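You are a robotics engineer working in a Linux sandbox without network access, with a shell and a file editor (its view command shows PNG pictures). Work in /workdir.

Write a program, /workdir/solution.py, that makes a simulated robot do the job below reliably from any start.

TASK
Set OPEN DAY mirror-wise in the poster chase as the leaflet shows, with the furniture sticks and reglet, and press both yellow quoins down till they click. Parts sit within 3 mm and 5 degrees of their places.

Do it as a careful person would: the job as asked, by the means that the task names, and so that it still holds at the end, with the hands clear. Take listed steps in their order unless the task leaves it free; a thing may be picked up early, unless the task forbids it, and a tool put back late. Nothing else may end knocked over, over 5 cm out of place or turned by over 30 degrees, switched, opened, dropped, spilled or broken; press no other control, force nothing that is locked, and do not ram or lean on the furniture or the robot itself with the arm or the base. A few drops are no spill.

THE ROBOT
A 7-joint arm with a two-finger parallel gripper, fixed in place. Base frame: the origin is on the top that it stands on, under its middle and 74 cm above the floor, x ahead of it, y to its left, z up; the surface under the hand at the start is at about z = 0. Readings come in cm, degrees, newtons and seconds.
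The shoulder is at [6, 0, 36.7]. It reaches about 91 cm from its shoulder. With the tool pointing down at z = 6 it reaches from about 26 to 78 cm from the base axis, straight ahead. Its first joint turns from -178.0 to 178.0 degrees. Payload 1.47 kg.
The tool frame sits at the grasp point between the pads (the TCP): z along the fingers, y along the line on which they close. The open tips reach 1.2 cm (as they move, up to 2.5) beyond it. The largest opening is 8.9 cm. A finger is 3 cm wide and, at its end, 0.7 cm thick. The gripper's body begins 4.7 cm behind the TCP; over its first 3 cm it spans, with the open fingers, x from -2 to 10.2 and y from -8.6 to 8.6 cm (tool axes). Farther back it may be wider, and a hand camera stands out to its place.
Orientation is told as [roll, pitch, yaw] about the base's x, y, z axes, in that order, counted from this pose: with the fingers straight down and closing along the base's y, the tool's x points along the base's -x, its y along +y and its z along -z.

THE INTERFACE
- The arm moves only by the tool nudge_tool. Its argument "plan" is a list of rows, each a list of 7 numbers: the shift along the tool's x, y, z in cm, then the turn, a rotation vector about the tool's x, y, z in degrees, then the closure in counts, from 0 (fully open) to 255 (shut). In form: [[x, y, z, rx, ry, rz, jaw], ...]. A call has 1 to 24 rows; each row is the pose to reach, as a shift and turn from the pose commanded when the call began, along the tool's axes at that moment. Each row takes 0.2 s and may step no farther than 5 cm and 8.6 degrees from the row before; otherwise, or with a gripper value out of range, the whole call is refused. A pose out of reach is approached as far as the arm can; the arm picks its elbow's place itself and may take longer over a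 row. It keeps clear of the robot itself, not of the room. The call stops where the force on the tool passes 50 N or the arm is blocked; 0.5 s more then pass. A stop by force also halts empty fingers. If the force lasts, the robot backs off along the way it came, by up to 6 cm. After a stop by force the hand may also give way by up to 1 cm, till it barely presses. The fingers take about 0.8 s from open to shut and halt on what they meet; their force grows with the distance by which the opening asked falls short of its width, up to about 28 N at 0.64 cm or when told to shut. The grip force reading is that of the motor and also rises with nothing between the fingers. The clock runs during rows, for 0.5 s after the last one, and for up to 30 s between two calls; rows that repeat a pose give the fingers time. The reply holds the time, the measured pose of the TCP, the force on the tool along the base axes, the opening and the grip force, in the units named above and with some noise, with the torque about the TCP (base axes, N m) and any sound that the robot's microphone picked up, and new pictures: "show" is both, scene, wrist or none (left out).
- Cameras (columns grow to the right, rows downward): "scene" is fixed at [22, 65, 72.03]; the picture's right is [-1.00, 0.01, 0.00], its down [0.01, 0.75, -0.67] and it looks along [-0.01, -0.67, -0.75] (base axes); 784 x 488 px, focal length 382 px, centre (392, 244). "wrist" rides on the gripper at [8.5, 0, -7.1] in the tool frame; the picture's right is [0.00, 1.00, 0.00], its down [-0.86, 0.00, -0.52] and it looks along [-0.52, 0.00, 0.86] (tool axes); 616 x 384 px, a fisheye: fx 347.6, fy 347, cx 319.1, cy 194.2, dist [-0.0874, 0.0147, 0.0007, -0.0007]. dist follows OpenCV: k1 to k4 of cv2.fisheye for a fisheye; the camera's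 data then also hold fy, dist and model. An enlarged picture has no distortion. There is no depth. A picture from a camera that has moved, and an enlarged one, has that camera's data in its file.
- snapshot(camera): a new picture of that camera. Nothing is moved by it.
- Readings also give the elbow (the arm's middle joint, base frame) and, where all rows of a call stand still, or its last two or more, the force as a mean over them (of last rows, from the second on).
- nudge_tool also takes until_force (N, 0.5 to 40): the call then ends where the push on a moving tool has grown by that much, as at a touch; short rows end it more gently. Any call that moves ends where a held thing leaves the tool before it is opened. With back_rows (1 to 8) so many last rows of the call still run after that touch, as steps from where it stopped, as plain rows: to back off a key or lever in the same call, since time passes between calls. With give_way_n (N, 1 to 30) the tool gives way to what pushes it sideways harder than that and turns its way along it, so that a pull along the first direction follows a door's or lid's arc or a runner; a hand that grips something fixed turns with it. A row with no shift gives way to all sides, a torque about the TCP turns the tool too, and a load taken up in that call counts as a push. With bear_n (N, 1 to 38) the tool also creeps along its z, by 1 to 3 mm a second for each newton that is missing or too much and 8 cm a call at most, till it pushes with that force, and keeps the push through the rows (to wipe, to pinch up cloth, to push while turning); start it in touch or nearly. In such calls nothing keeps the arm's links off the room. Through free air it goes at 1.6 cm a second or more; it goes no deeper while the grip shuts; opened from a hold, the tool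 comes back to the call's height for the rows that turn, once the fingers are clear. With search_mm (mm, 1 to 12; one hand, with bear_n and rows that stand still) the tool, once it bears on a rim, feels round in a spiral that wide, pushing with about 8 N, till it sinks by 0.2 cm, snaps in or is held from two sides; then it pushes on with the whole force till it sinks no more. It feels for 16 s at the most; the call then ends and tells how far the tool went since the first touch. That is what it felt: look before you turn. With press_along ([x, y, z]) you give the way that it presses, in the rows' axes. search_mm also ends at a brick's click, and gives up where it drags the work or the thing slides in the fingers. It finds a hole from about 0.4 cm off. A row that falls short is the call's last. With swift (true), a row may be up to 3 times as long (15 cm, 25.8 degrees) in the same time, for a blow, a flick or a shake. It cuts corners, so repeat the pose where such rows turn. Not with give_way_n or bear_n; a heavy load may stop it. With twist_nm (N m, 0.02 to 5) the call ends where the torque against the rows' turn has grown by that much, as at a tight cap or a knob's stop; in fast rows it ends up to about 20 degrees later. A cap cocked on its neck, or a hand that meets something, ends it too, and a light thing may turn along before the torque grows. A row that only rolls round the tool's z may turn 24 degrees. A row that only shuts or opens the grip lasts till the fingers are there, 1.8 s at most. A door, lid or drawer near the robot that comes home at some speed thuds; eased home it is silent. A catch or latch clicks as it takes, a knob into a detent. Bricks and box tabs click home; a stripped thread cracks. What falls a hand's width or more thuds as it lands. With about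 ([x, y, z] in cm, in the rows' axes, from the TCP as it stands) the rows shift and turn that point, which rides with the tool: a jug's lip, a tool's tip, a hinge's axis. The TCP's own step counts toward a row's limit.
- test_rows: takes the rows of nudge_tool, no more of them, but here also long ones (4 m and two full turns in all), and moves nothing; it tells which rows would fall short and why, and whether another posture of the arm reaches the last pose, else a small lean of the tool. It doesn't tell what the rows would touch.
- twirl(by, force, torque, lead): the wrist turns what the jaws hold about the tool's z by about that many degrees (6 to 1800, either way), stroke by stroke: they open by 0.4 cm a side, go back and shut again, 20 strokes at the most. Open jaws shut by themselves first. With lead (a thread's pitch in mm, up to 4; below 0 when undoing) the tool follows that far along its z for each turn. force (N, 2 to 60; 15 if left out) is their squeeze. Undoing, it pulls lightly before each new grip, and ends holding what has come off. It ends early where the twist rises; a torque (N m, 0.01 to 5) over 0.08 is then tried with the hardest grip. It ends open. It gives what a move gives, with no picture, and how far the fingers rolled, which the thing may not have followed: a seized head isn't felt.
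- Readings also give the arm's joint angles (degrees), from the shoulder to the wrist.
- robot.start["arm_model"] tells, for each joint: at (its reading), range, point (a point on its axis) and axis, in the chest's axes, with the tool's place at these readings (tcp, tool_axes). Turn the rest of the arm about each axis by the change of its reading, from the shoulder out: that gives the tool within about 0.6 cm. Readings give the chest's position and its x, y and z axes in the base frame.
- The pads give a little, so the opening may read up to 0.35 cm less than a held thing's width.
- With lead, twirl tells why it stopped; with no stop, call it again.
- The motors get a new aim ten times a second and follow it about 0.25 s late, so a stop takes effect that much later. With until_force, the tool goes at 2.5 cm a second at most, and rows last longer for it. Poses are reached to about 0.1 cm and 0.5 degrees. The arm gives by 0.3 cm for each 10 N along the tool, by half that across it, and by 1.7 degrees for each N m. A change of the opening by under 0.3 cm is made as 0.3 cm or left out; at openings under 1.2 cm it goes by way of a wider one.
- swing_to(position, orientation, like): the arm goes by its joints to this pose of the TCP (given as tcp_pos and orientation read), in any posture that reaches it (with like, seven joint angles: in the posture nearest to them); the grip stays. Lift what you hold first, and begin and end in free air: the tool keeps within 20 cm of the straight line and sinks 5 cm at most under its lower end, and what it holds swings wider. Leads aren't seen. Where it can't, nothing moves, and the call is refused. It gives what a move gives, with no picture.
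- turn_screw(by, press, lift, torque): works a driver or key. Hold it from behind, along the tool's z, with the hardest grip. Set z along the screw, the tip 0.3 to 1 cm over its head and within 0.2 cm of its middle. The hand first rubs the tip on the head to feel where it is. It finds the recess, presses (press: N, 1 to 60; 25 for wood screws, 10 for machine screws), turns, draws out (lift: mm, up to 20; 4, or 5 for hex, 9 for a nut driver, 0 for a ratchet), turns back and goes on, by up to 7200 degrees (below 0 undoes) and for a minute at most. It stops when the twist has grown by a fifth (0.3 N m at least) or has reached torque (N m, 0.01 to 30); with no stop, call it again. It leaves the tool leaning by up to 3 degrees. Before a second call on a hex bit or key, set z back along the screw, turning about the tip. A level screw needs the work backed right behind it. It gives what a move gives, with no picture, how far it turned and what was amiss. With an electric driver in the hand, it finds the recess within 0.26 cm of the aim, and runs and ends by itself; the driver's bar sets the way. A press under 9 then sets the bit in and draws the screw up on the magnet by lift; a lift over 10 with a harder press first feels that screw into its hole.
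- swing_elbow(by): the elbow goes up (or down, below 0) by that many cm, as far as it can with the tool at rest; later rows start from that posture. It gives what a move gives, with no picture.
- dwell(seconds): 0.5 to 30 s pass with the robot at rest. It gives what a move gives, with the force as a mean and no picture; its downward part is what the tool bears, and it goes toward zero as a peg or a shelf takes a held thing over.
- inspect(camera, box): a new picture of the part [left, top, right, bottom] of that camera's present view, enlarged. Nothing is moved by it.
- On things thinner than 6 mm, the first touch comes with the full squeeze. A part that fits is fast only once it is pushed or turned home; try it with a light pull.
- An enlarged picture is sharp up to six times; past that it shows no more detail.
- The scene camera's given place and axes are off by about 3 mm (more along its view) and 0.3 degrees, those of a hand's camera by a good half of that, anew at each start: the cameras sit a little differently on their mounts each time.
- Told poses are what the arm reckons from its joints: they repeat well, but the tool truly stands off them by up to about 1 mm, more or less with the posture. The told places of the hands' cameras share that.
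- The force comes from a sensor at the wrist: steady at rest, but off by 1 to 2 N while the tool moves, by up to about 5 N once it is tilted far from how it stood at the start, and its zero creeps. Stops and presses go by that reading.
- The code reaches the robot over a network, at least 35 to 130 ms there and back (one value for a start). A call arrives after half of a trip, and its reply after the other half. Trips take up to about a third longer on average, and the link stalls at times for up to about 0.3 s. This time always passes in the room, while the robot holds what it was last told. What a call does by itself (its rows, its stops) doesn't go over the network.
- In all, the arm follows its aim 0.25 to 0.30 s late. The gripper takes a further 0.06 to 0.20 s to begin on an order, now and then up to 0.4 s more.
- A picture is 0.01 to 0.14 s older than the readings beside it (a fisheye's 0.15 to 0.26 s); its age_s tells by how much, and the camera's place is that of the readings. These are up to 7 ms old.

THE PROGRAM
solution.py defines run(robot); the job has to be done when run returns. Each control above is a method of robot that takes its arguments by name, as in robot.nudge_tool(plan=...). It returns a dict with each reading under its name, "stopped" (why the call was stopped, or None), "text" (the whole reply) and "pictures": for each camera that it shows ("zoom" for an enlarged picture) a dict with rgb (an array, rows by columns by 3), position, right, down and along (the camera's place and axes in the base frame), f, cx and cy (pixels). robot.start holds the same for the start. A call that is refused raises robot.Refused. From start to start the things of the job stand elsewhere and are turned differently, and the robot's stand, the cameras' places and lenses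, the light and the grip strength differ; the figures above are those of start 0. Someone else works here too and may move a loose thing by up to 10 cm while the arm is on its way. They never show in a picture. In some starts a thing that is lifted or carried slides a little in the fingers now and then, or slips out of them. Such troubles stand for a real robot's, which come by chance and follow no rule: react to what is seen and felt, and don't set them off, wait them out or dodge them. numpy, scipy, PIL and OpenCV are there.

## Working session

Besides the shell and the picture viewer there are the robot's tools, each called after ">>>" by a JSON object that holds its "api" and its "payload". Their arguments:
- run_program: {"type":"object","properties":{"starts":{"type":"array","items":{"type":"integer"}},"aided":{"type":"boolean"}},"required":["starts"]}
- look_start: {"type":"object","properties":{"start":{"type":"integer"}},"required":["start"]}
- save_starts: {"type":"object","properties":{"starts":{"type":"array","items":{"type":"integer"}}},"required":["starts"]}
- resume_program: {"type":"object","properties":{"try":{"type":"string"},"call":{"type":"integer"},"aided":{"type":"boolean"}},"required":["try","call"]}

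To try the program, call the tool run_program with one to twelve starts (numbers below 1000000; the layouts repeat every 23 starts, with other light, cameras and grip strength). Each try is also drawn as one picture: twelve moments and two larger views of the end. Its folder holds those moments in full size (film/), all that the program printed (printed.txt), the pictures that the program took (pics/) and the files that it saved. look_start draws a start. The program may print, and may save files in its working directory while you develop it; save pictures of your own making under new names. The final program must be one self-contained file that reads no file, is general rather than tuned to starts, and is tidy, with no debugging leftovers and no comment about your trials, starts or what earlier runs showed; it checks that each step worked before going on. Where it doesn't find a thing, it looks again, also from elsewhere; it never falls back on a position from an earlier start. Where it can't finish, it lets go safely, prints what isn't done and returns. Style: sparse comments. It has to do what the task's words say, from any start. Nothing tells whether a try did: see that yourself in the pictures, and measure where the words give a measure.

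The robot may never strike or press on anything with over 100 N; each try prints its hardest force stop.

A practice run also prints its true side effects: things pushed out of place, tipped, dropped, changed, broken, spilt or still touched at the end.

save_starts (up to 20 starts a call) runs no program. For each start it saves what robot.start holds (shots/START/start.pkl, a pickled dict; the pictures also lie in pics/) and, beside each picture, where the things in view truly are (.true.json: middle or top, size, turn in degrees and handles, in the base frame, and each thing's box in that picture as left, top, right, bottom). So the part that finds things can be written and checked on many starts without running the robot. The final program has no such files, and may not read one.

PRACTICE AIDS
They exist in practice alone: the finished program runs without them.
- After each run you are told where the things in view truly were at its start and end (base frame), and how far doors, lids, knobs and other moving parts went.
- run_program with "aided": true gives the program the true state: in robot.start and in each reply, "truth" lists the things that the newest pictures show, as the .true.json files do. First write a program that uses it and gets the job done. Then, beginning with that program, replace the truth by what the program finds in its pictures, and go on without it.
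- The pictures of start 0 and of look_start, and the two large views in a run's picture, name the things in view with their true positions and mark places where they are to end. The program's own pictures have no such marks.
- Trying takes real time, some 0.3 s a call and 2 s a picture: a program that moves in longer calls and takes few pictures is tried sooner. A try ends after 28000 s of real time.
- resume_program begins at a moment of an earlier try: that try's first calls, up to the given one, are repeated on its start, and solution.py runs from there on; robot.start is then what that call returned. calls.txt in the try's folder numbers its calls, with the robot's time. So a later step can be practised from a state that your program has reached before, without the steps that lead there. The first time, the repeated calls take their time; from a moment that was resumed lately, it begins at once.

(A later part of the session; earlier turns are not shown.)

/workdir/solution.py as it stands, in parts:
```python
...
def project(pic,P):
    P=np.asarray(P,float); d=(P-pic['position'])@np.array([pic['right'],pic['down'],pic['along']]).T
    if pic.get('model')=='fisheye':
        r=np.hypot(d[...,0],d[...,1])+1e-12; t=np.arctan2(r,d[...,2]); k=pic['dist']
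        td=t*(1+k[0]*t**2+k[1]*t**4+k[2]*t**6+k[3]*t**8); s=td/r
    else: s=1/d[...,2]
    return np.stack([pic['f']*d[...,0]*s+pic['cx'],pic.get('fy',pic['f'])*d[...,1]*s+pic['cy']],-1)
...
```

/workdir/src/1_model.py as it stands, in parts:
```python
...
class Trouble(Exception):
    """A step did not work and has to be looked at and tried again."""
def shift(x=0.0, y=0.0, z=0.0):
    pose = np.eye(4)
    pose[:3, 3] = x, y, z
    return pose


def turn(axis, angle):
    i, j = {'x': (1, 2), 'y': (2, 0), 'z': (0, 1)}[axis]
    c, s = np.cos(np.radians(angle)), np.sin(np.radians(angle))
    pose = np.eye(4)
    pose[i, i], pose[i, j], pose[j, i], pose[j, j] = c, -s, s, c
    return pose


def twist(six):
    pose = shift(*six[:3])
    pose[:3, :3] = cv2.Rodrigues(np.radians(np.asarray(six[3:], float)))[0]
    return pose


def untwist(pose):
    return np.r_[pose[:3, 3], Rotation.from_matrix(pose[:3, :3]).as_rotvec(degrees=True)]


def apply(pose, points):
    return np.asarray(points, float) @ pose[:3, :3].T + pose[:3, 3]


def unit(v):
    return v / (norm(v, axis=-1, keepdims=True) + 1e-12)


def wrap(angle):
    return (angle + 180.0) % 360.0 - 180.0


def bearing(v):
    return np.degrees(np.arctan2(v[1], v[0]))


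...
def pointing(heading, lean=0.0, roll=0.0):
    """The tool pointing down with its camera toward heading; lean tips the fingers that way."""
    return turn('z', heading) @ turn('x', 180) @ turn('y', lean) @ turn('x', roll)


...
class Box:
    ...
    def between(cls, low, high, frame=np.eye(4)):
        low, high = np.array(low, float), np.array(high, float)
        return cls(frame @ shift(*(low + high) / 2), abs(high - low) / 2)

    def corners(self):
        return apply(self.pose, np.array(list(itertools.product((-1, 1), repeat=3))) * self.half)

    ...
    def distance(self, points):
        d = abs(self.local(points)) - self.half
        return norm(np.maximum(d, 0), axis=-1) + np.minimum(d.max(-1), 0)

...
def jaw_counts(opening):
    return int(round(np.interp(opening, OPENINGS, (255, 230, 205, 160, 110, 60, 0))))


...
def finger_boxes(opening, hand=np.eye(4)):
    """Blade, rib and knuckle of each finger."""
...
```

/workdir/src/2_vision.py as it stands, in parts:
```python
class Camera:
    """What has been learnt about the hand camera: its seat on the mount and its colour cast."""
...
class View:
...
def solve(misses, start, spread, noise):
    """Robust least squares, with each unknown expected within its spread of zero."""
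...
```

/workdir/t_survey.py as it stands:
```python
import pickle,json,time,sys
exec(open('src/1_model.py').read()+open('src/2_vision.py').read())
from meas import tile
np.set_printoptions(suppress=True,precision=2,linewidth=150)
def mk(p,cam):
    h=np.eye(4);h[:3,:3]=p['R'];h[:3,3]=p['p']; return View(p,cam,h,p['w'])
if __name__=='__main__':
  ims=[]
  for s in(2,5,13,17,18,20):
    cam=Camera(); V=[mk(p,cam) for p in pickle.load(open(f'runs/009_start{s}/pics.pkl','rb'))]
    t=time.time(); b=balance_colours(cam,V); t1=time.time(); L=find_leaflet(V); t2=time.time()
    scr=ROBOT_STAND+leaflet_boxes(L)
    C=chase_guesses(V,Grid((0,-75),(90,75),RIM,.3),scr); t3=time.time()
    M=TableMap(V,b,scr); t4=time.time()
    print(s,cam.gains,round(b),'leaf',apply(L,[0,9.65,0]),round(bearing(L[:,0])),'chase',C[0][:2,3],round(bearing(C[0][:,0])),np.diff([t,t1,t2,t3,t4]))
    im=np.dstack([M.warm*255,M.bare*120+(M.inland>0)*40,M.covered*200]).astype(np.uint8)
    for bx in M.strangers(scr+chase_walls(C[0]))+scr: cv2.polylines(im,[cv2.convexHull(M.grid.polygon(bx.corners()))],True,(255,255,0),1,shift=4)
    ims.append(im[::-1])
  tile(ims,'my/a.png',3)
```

View /workdir/my/a.png

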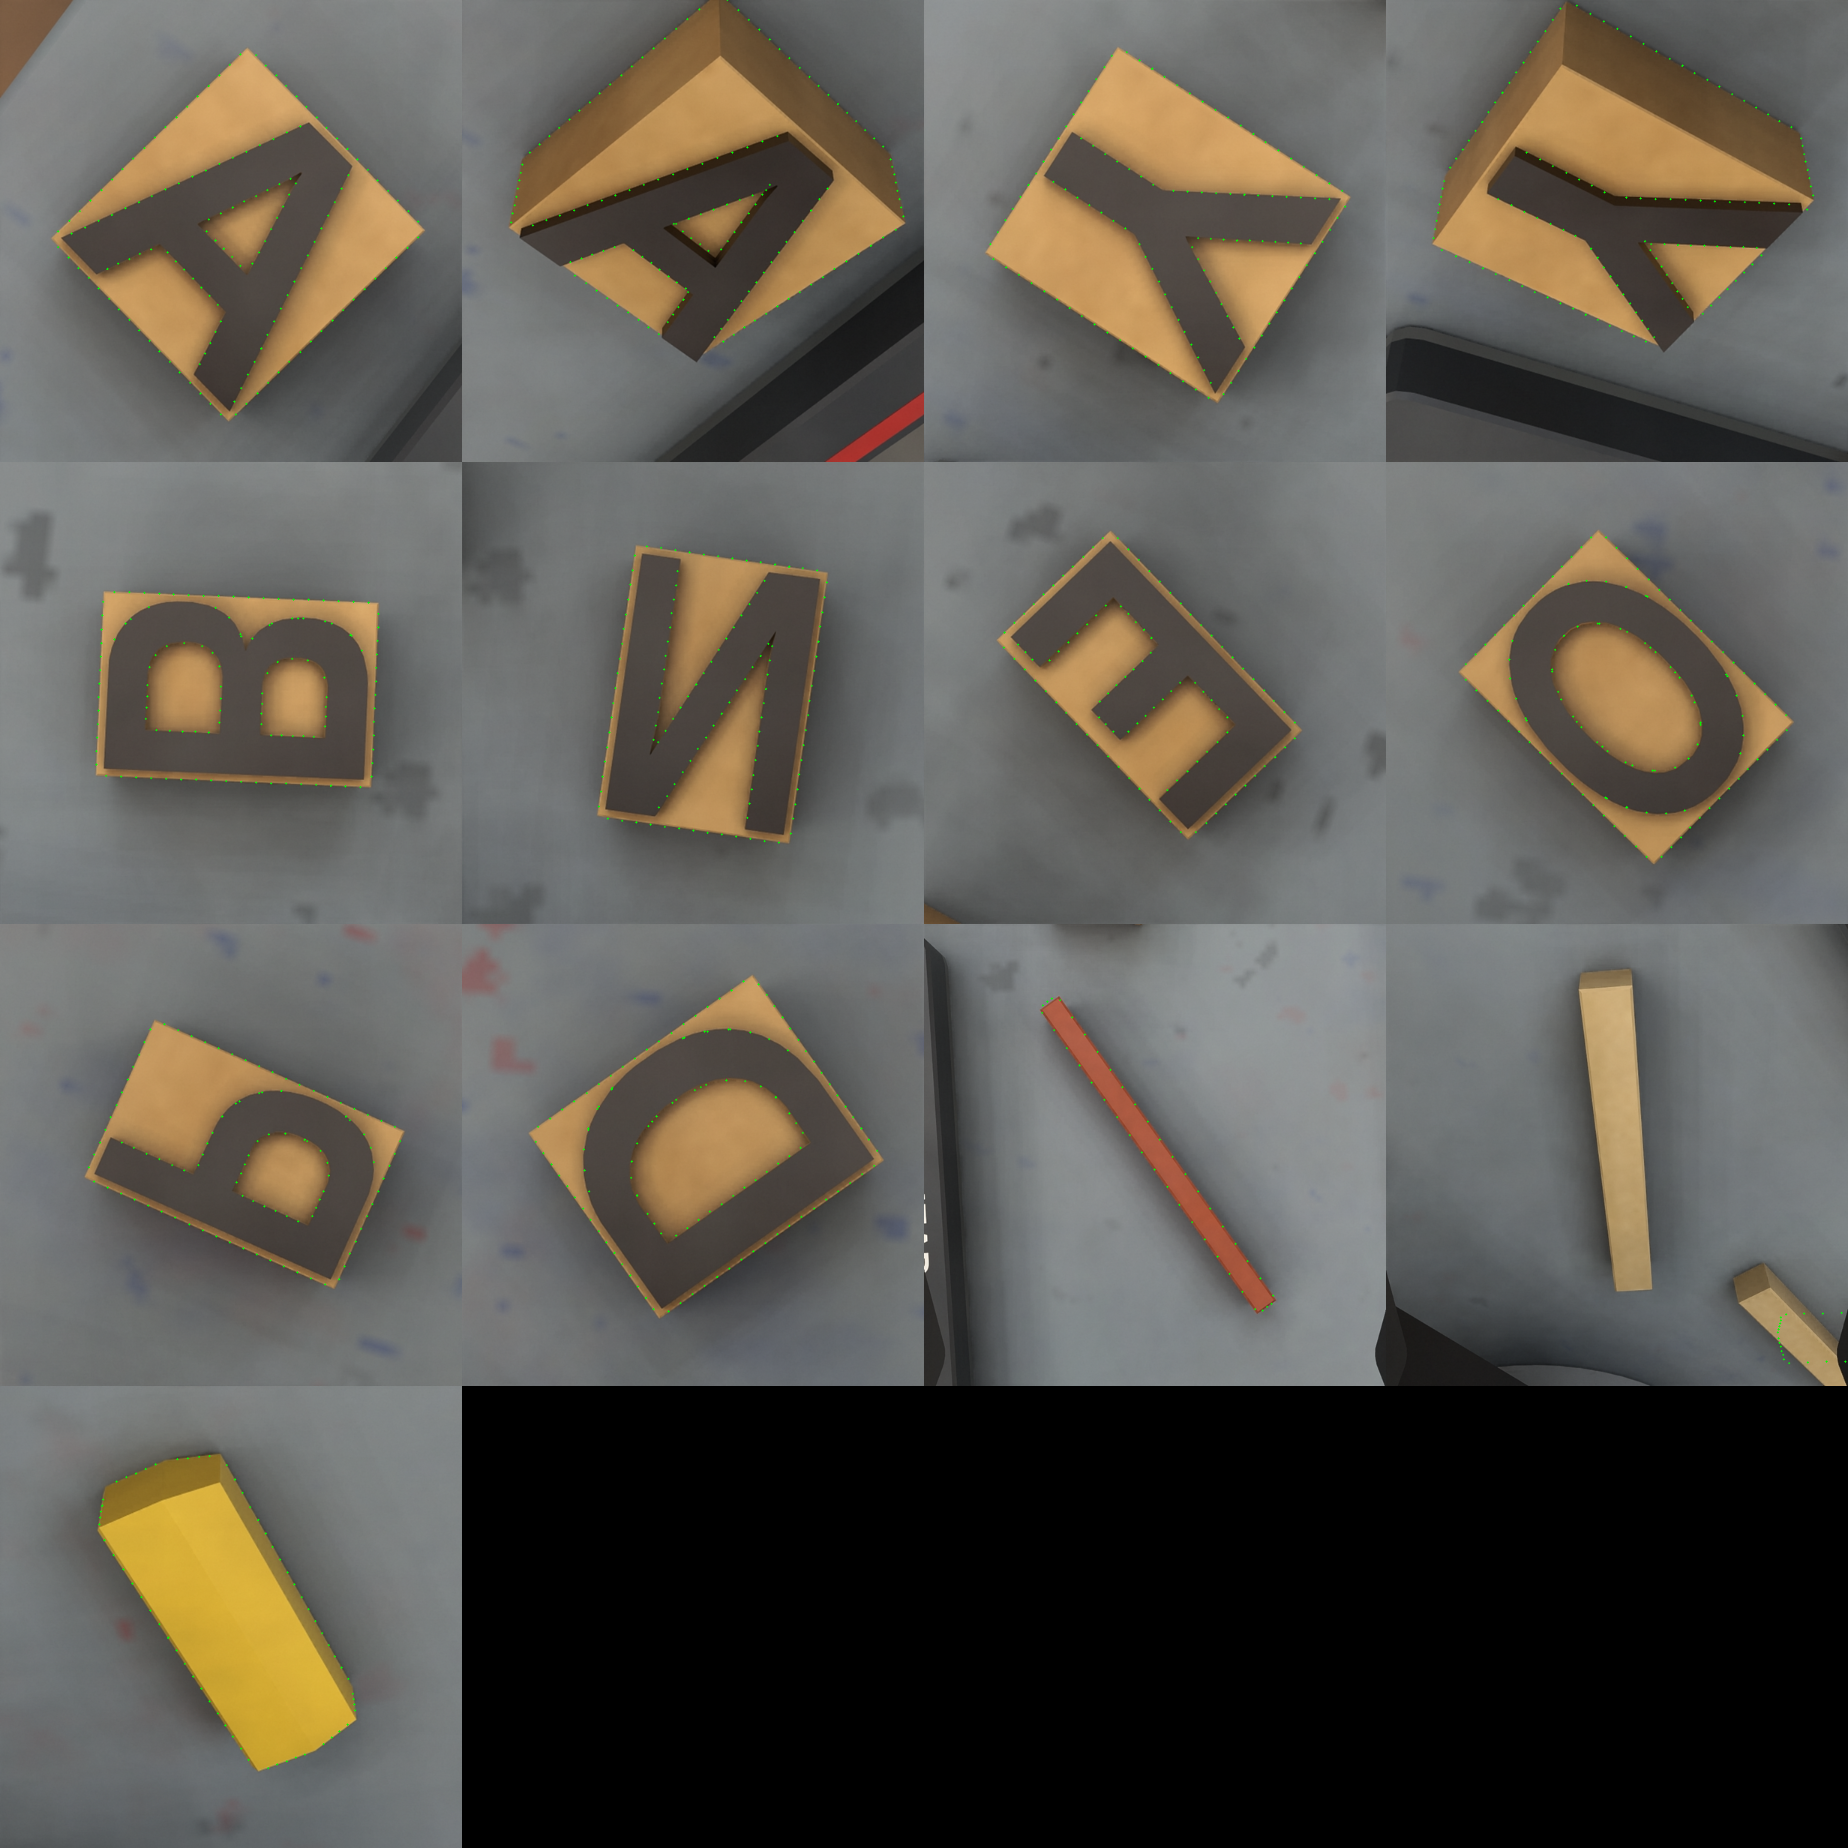

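```bash
cd /workdir; python3 - <<'E'
import pickle,numpy as np
np.set_printoptions(suppress=True,precision=2,linewidth=150)
for s in (0,5):
    d=pickle.load(open(f'/workdir/shots/{s}/start.pkl','rb'))
    if s==0: print(d.keys())
    print(d['arm_model']); print(d['chest position'],d['chest axes'],d['tcp_pos'],d['elbow'])
for s in range(23):
    if s==21: continue
    d=pickle.load(open(f'/workdir/shots/{s}/start.pkl','rb'))
    print(s,d['tcp_pos'],d['orientation'],d['joint angles'],d['chest position'])
E
tail -n 2 runs/009_start*/printed.txt | cut -c1-200
```

```text
dict_keys(['stopped', 'text', 'clock', 'tcp_pos', 'orientation', 'wrist_force', 'ft_torque', 'gripper_width', 'grip_force', 'joint angles', 'elbow', 'chest position', 'chest axes', 'pictures', 'arm_model'])
{'at': [83.57, -33.3, -72.83, 134.08, -36.16, 62.16, -147.29], 'range': [[-175.0, 175.0], [-116.0, 118.0], [-175.0, 175.0], [-3.0, 181.0], [-175.0, 175.0], [-95.0, 178.0], [-175.0, 175.0]], 'point': [[6.0, 0.0, 0.0], [6.0, 0.0, 0.0], [4.2, -15.98, 24.49], [9.33, -15.26, 25.34], [39.76, -1.15, 14.95], [39.76, -1.15, 14.95], [46.16, 2.98, 5.26]], 'axis': [[0.0, 0.0, 1.0], [-0.9937, 0.1121, 0.0], [-0.0615, -0.5455, 0.8358], [-0.2039, 0.8266, 0.5245], [0.7447, 0.4788, -0.465], [-0.5396, 0.8419, 0.0027], [0.0005, 0.0035, -1.0]], 'slides': [False, False, False, False, False, False, False], 'tcp': [46.17, 3.03, -9.72], 'tool_axes': [[-1.0, 0.0009, -0.0005], [0.0009, 1.0, 0.0035], [0.0005, 0.0035, -1.0]]}
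[0.01, -0.0, 36.7] [[1.0, -0.0004, 0.0], [0.0004, 1.0, 0.0], [0.0, 0.0, 1.0]] [46.16, 3.01, 26.97] [9.29, -15.3, 62.01]
{'at': [-1.06, 8.0, -18.68, 123.08, 3.38, 49.38, 158.22], 'range': [[-175.0, 175.0], [-116.0, 118.0], [-175.0, 175.0], [-3.0, 181.0], [-175.0, 175.0], [-95.0, 178.0], [-175.0, 175.0]], 'point': [[6.0, 0.0, 0.0], [6.0, 0.0, 0.0], [10.08, -0.08, 29.02], [14.97, -1.85, 28.33], [43.96, -12.93, 11.9], [43.96, -12.93, 11.9], [51.02, -15.75, 2.21]], 'axis': [[0.0, 0.0, 1.0], [0.0185, 0.9998, 0.0], [0.1391, -0.0026, 0.9903], [0.3346, 0.9413, -0.0446], [0.705, -0.2814, -0.651], [0.3709, 0.9287, 0.0002], [0.0003, 0.0001, -1.0]], 'slides': [False, False, False, False, False, False, False], 'tcp': [51.03, -15.75, -12.77], 'tool_axes': [[-1.0, -0.0001, -0.0003], [-0.0001, 1.0, 0.0001], [0.0003, 0.0001, -1.0]]}
[-0.02, 0.0, 36.71] [[1.0, 0.0, 0.0], [0.0, 1.0, 0.0], [0.0, 0.0, 1.0]] [51.03, -15.77, 23.91] [15.0, -1.8, 65.02]
0 [46.16, 3.01, 26.97] [0.2, 0.0, -0.1] [83.6, -33.3, -72.8, 134.1, -36.2, 62.2, -147.3] [0.01, -0.0, 36.7]
1 [33.16, 39.01, 25.26] [0.0, 0.0, -0.1] [49.7, 6.2, 5.6, 122.5, -0.8, 51.4, -124.2] [0.03, 0.0, 36.71]
2 [44.79, -11.71, 31.65] [0.0, 0.0, 0.1] [-105.2, -53.2, 69.0, 127.0, 48.9, 82.4, 123.5] [0.0, -0.0, 36.71]
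3 [41.48, 11.34, 34.74] [0.0, 0.1, -0.2] [73.8, -30.6, -47.7, 132.0, -23.4, 71.3, -141.5] [0.01, 0.0, 36.7]
4 [44.15, 27.84, 33.93] [0.0, 0.0, 0.0] [30.5, 0.0, 5.6, 114.9, 0.0, 65.0, -143.8] [-0.0, 0.01, 36.71]
5 [51.03, -15.77, 23.91] [0.0, 0.0, 0.0] [-1.1, 8.0, -18.7, 123.1, 3.4, 49.4, 158.2] [-0.02, 0.0, 36.71]
6 [45.23, 5.02, 34.5] [0.0, -0.1, -0.1] [86.0, -42.3, -63.0, 126.9, -37.7, 78.4, -140.6] [0.01, 0.0, 36.71]
7 [43.83, -14.74, 31.79] [0.0, -0.1, -0.1] [-60.9, -14.6, 37.1, 130.6, 9.9, 61.4, 150.7] [-0.0, 0.01, 36.7]
8 [49.19, -20.81, 25.52] [0.0, -0.1, -0.1] [-18.3, 6.6, -7.7, 121.5, 1.1, 51.9, 153.5] [-0.01, 0.01, 36.71]
9 [45.56, -0.94, 33.39] [0.0, 0.1, -0.1] [75.6, -39.3, -63.5, 128.3, -35.9, 75.1, -151.0] [-0.0, -0.02, 36.69]
10 [44.96, -10.86, 32.83] [-0.1, 0.2, 0.0] [-104.1, -53.4, 67.6, 125.7, 48.1, 84.4, 124.9] [-0.01, 0.02, 36.71]
11 [40.87, 33.9, 29.74] [0.0, 0.0, -0.1] [37.4, 4.9, 7.0, 116.2, -0.7, 58.9, -135.2] [0.02, -0.01, 36.68]
12 [38.06, 16.45, 31.85] [0.0, 0.1, 0.0] [57.6, -23.3, -27.7, 138.7, -11.9, 62.8, -142.7] [0.02, 0.01, 36.69]
13 [-0.78, -42.74, 31.47] [0.1, 0.0, 0.1] [-102.0, -6.1, 3.0, 125.8, 0.3, 60.4, 80.7] [0.01, 0.0, 36.69]
14 [21.56, 43.4, 28.27] [0.0, 0.0, -0.1] [63.5, 1.2, 6.8, 123.2, -0.2, 55.7, -109.5] [0.01, -0.02, 36.7]
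15 [44.66, -21.22, 31.66] [0.0, 0.0, 0.1] [-34.0, -4.7, 5.1, 124.0, 0.5, 60.7, 150.8] [-0.01, 0.0, 36.71]
16 [43.54, 24.68, 34.69] [0.0, -0.1, 0.0] [27.6, -4.6, 5.6, 118.8, 0.4, 65.7, -147.0] [0.02, -0.01, 36.7]
17 [49.12, 8.9, 33.38] [-0.1, -0.1, 0.2] [98.7, -33.0, -74.4, 120.3, -33.5, 72.7, -142.0] [0.0, 0.01, 36.7]
18 [45.44, -2.06, 30.4] [-0.1, 0.0, -0.1] [-97.9, 51.2, 111.2, 130.5, -47.8, 79.0, -144.0] [0.01, -0.02, 36.71]
19 [47.3, 24.78, 31.6] [0.0, -0.1, 0.0] [15.9, 3.0, 15.4, 115.5, -0.9, 61.6, -148.3] [-0.0, 0.0, 36.69]
20 [36.45, 14.44, 27.86] [0.0, 0.0, -0.1] [61.9, -27.5, -34.6, 147.0, -18.1, 57.5, -139.5] [-0.0, 0.03, 36.7]
22 [44.42, 13.0, 33.64] [0.0, 0.0, 0.0] [95.0, -35.0, -64.3, 126.7, -32.7, 73.1, -134.0] [0.01, -0.01, 36.71]
==> runs/009_start13/printed.txt <==
[-63.1, -34.4, 13.0, 158.9, 28.9, 5.4, -21.5]

==> runs/009_start17/printed.txt <==
[60.7, -34.1, -9.5, 159.5, -20.0, 4.5, 14.5]

==> runs/009_start18/printed.txt <==
[-58.9, -34.2, 7.1, 159.9, 16.7, 4.2, -12.6]

==> runs/009_start2/printed.txt <==
[-60.6, -33.9, 9.3, 159.1, 20.8, 5.0, -15.4]

==> runs/009_start20/printed.txt <==
[61.4, -34.2, -10.8, 159.1, -24.5, 5.0, 18.3]

==> runs/009_start5/printed.txt <==
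[-60.5, -34.2, 9.5, 159.6, 21.7, 4.4, -16.3]
```

```bash
cd /workdir && cat > src/3_arm.py <<'E'
HAND_BODY = [Box.between(*span) for span in (
    ((-3.8, -5, -18), (3.8, 5, -7.7)), ((-5.3, -3, -12.3), (-3, 3, -7.8)),
    ((6.8, -3, -10.3), (10.3, 3, -6.4)), ((3, -3, -17), (9, 3, -8.5)))]
HAND_LENGTH, WRIST_OFFSET, STRETCH = 24.7, 7.6, 64.3


class Linkage:
    """The arm's geometry, for judging reach and the room that its links need."""

    def __init__(self, start, hand):
        model = start['arm_model']
        self.at, self.limits, self.hand = np.array(model['at']), np.array(model['range']), hand
        self.points, self.axes = np.array(model['point']) + start['chest position'], unit(np.array(model['axis']))
        self.shoulder = self.points[1]

    def forward(self, joints):
        pose, points, axes = np.eye(4), [], []
        for point, axis, angle in zip(self.points, self.axes, np.radians(joints - self.at)):
            points.append(pose[:3, :3] @ point + pose[:3, 3])
            axes.append(pose[:3, :3] @ axis)
            link = np.eye(4)
            link[:3, :3] = cv2.Rodrigues(axis * angle)[0]
            link[:3, 3] = point - link[:3, :3] @ point
            pose = pose @ link
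        return pose @ self.hand, np.array(points), np.array(axes)

    def azimuth(self, point):
        return bearing(point[:2] - self.shoulder[:2])

    def stretch(self, hand):
        heel = apply(hand, [0, 0, -HAND_LENGTH]) - self.shoulder
        return np.hypot(heel @ hand[:3, 2], norm(heel @ hand[:3, :2]) - WRIST_OFFSET)

    def inverse(self, hand, joints=None):
        """Joint angles with the elbow up, or None."""
        if self.stretch(hand) > STRETCH:
            return None
        if joints is None:
            side = self.azimuth(apply(hand, [0, 0, -HAND_LENGTH]))
            joints = np.array([side, 20, 0, 130, 0, 45, wrap(side - heading_of(hand))])
        scale = np.array([1, 1, 1, 0.4, 0.4, 0.4])
        for count in range(30):
            pose, points, axes = self.forward(joints)
            spin = np.degrees(cv2.Rodrigues(hand[:3, :3] @ pose[:3, :3].T)[0].ravel())
            miss = np.r_[hand[:3, 3] - pose[:3, 3], spin] * scale
            if norm(miss) < 0.1 and count > 1:
                inside = (joints > self.limits[:, 0] + 3) & (joints < self.limits[:, 1] - 3)
                return joints if inside.all() and abs(joints[6]) < 160 else None
            jacobian = (np.c_[np.radians(np.cross(axes, pose[:3, 3] - points)), axes] * scale).T
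            relax = -joints * (0, 0, 0.3, 0, 0.03, 0, 0) * (count < 12)
            step = relax + jacobian.T @ np.linalg.solve(jacobian @ jacobian.T + 1e-4 * np.eye(6), miss - jacobian @ relax)
            joints = np.clip(joints + step / max(1, abs(step).max() / 25), *self.limits.T)
        return None

    def spheres(self, joints):
        hand, points, _ = self.forward(joints)
        centres = np.r_[apply(hand, [(0, 0, -20), (0, 0, -HAND_LENGTH)]), np.linspace(points[5], points[3], 7)]
        return centres, np.r_[5.5, 6.0, np.full(7, 7.5)]


def heading_of(hand):
    return wrap(bearing(hand[:, 1]) + 90)


def strain(joints):
    """How awkward a posture is: a twisted, straight or backward wrist, or a folded arm."""
    return ((joints[6] / 130) ** 2 + (joints[4] / 110) ** 2 + np.clip((15 - joints[5]) / 10, 0, 3)
            + max(0, joints[3] - 168) / 8)


def clearance(points, hand, opening, held=None, spheres=None):
    """The room left between the hand, with what it holds and the arm, and the points or the table."""
    spread = 6 + 0.3 * opening
    fingers = finger_boxes(opening)
    boxes = fingers + HAND_BODY + [Box.between((-2.1, -spread, -9.5), (2.1, spread, -4.7))]
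    margins = np.array([0.1 if i < len(fingers) else 0.6 for i in range(len(boxes))])
    middles = np.array([box.pose[:3, 3] for box in boxes])
    halves = np.array([box.half for box in boxes]) + margins[:, None]
    local = apply(inv(hand), points)
    local = local[(abs(local - (0, 0, -6)) < (16, 12, 15)).all(1)]
    gaps = [(abs(local[:, None] - middles) - halves).max(-1).min(initial=3.0),
            (apply(hand, middles)[:, 2] - halves @ abs(hand[2, :3])).min()]
    if held is not None:
        gaps += [held.distance(local).min(initial=3.0), apply(hand, held.corners())[:, 2].min()]
    if spheres is not None:
        centres, radii = spheres
        near = points[points[:, 2] > (centres[:, 2] - radii).min() - 3]
        gaps += [(norm(near[:, None] - centres, axis=-1) - radii).min(initial=3.0), (centres[:, 2] - radii).min()]
    return min(gaps)


def steps_between(start, goal, step, angle=8.0):
    change = untwist(inv(start) @ goal)
    count = max(1, int(np.ceil(max(norm(change[:3]) / step, norm(change[3:]) / angle))))
    return [start @ twist(change * k / count) for k in range(1, count + 1)]


def raised(pose, height):
    return shift(z=height) @ pose


class Slipped(Trouble):
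    pass


class Arm:
    """Moves the hand through poses in the base frame and takes pictures with its camera."""

    def __init__(self, robot):
        self.robot, self.camera = robot, Camera()
        self.read(robot.start)
        self.aim, self.jaw = self.pose, jaw_counts(self.opening)
        self.links = Linkage(robot.start, self.pose)
        self.lens = View(robot.start['pictures']['wrist'], self.camera, self.pose, self.opening)

    def read(self, reply):
        self.reply, self.opening = reply, reply['gripper_width']
        roll, pitch, yaw = reply['orientation']
        self.pose = shift(*reply['tcp_pos']) @ turn('z', yaw) @ turn('y', pitch) @ turn('x', roll) @ turn('y', 180)

    def rows(self, poses):
        return [[*map(float, untwist(inv(self.aim) @ pose)), self.jaw] for pose in poses]

    def can_follow(self, poses):
        picks = np.unique(np.linspace(len(poses) - 1, 0, min(24, len(poses))).round().astype(int))
        try:
            return not self.robot.test_rows(plan=self.rows([poses[i] for i in picks])).get('would fall short')
        except self.robot.Refused:
            return False

    def send(self, poses, **options):
        """Runs one call. Rows count from the commanded pose, so that is tracked apart from the measured one."""
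        before = self.aim
        self.read(self.robot.nudge_tool(plan=self.rows(poses), **options))
        self.aim = poses[-1]
        if self.reply['stopped']:
            way = [pose for a, b in zip([before] + poses, poses) for pose in steps_between(a, b, 0.02, 0.2)]
            self.aim = min([before] + way, key=lambda pose: norm((pose - self.pose) * (5, 5, 5, 1)))
        miss = untwist(inv(self.aim) @ self.pose)
        astray = norm(miss[:3]) > 0.45 or norm(miss[3:]) > 1.6
        self.aim = self.pose if astray else self.aim @ twist(miss * (0.1 if options else 0.3))
        return self.reply['stopped'] or ('the hand fell short' if astray and not options else None)

    def move(self, *goals, step=4.0):
        poses = [pose for a, b in zip((self.aim,) + goals, goals) for pose in steps_between(a, b, step)]
        poses += poses[-1:]
        for chunk in np.array_split(poses, int(np.ceil(len(poses) / 21))):
            reason = self.send(list(chunk))
            if reason:
                raise Trouble(reason)

    def feel(self, goal, force=5.0, step=0.3):
        """Moves slowly toward goal till something pushes back; returns the way that was left."""
        poses = steps_between(self.aim, goal, step, 1.0)
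        for chunk in np.array_split(poses, int(np.ceil(len(poses) / 24))):
            reason = self.send(list(chunk), until_force=force)
            if reason and 'force' not in reason:
                raise Trouble(reason)
            if reason:
                return norm(goal[:3, 3] - self.aim[:3, 3]) + 1e-3
        return 0.0

    def grip(self, opening):
        if self.jaw != jaw_counts(opening):
            self.jaw = jaw_counts(opening)
            self.send([self.aim])

    def swing(self, goal):
        roll, pitch, yaw = Rotation.from_matrix((goal @ turn('y', 180))[:3, :3]).as_euler('xyz', degrees=True)
        self.read(self.robot.swing_to(position=goal[:3, 3].tolist(), orientation=[float(roll), float(pitch), float(yaw)],
                                      like=self.links.inverse(goal).tolist()))
        self.aim = self.pose if self.reply['stopped'] else goal

    def raise_elbow(self):
        joints = self.links.inverse(self.aim)
        if joints is not None:
            sag = self.links.forward(joints)[1][3, 2] - self.reply['elbow'][2]
            if sag > 7:
                try:
                    self.read(self.robot.swing_elbow(by=float(sag)))
                except self.robot.Refused:
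                    pass

    def snapshot(self):
        return View(self.robot.snapshot(camera='wrist')['pictures']['wrist'], self.camera, self.pose, self.opening)

    def zoom(self, points):
        """An enlarged picture that just holds the points, as far as they are in view."""
        pixels = self.lens.project(apply(self.lens.hand @ inv(self.pose), points))
        size = np.array([self.lens.width, self.lens.height])
        low, high = np.clip(pixels.min(0), 0, size - 90), np.clip(pixels.max(0), 90, size)
        half = np.maximum((high - low) / 2 + 4, 45)
        box = np.r_[np.maximum((low + high) / 2 - half, 0), np.minimum((low + high) / 2 + half, size)]
        reply = self.robot.inspect(camera='wrist', box=[int(edge) for edge in box])
        return View(reply['pictures']['zoom'], self.camera, self.pose, self.opening)


E
cat > build.sh <<'E'
#!/bin/sh
cd /workdir && cat src/[0-9]_*.py $@ > solution.py && python3 -m py_compile solution.py && wc -l solution.py
E
chmod +x build.sh
cat > /tmp/t.py <<'E'
import pickle,time
exec(''.join(open(f'/workdir/src/{n}.py').read() for n in ('1_model','2_vision','3_arm')))
np.set_printoptions(suppress=True,precision=0,linewidth=150)
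class R: start=pickle.load(open('/workdir/shots/0/start.pkl','rb'))
a=Arm(R); L=a.links
for x,h,l,r in [(45,0,0,0),(20,0,0,0),(22,0,0,0),(17,0,-30,0),(23,90,0,0),(77,0,0,0),(86,0,45,0),(50,90,55,0),(50,90,-35,0),(55,0,55,0),(55,20,35,0),(35,150,55,0),(55,150,-35,0),(82,90,0,15),(82,90,0,-15),(20,90,0,25),(20,90,0,-25)]:
    t=time.time(); H=shift(x,0,3)@pointing(h,l,r); q=L.inverse(H); print((x,h,l,r),round(heading_of(H)),q,None if q is None else round(strain(q),1),round(L.stretch(H),1),'%.1f ms'%(1e3*(time.time()-t)))
E
python3 /tmp/t.py
```

```text
(45, 0, 0, 0) 0 [ -0.  28.  -0. 143.  -0.   9.  -0.] 0.6 32.7 1.2 ms
(20, 0, 0, 0) 0 None None 11.0 4.5 ms
(22, 0, 0, 0) 0 None None 12.3 4.5 ms
(17, 0, -30, 0) 0 [ -0.  17.  -0. 171.  -0.  22.  -0.] 0.3 18.8 0.8 ms
(23, 90, 0, 0) 90 None None 13.0 4.7 ms
(77, 0, 0, 0) 0 [-0. 78.  0. 42. -0. 60. -0.] 0.0 64.0 1.0 ms
(86, 0, 45, 0) 0 [-0. 79.  0. 62. -0. -6. -0.] 2.1 61.1 1.0 ms
(50, 90, 55, 0) 90 [ -37.   49.   17.  113.   46.   55. -153.] 1.6 44.7 0.8 ms
(50, 90, -35, 0) 90 [ 31.  40. -18. 124. -40.  35. -38.] 0.2 40.6 0.6 ms
(55, 0, 55, 0) 0 [ -0.  62.  -0. 137.  -0. -74.  -0.] 3.0 35.5 1.1 ms
(55, 20, 35, 0) 20 [-40.  51.  33. 140.   3. -33. -47.] 3.1 34.0 1.1 ms
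(35, 150, 55, 0) 150 None None 45.1 0.6 ms
(55, 150, -35, 0) 150 [  52.   55.  -45.  139.  -14.  -26. -107.] 3.7 34.6 1.1 ms
(82, 90, 0, 15) 90 None None 75.5 0.0 ms
(82, 90, 0, -15) 90 [  0.  77.  -0.  48.  -0.  40. -90.] 0.5 63.4 1.0 ms
(20, 90, 0, 25) 90 [  0.  16.  -0. 170.  -0.  19. -90.] 0.7 19.3 0.6 ms
(20, 90, 0, -25) 90 None None 13.2 4.4 ms
```

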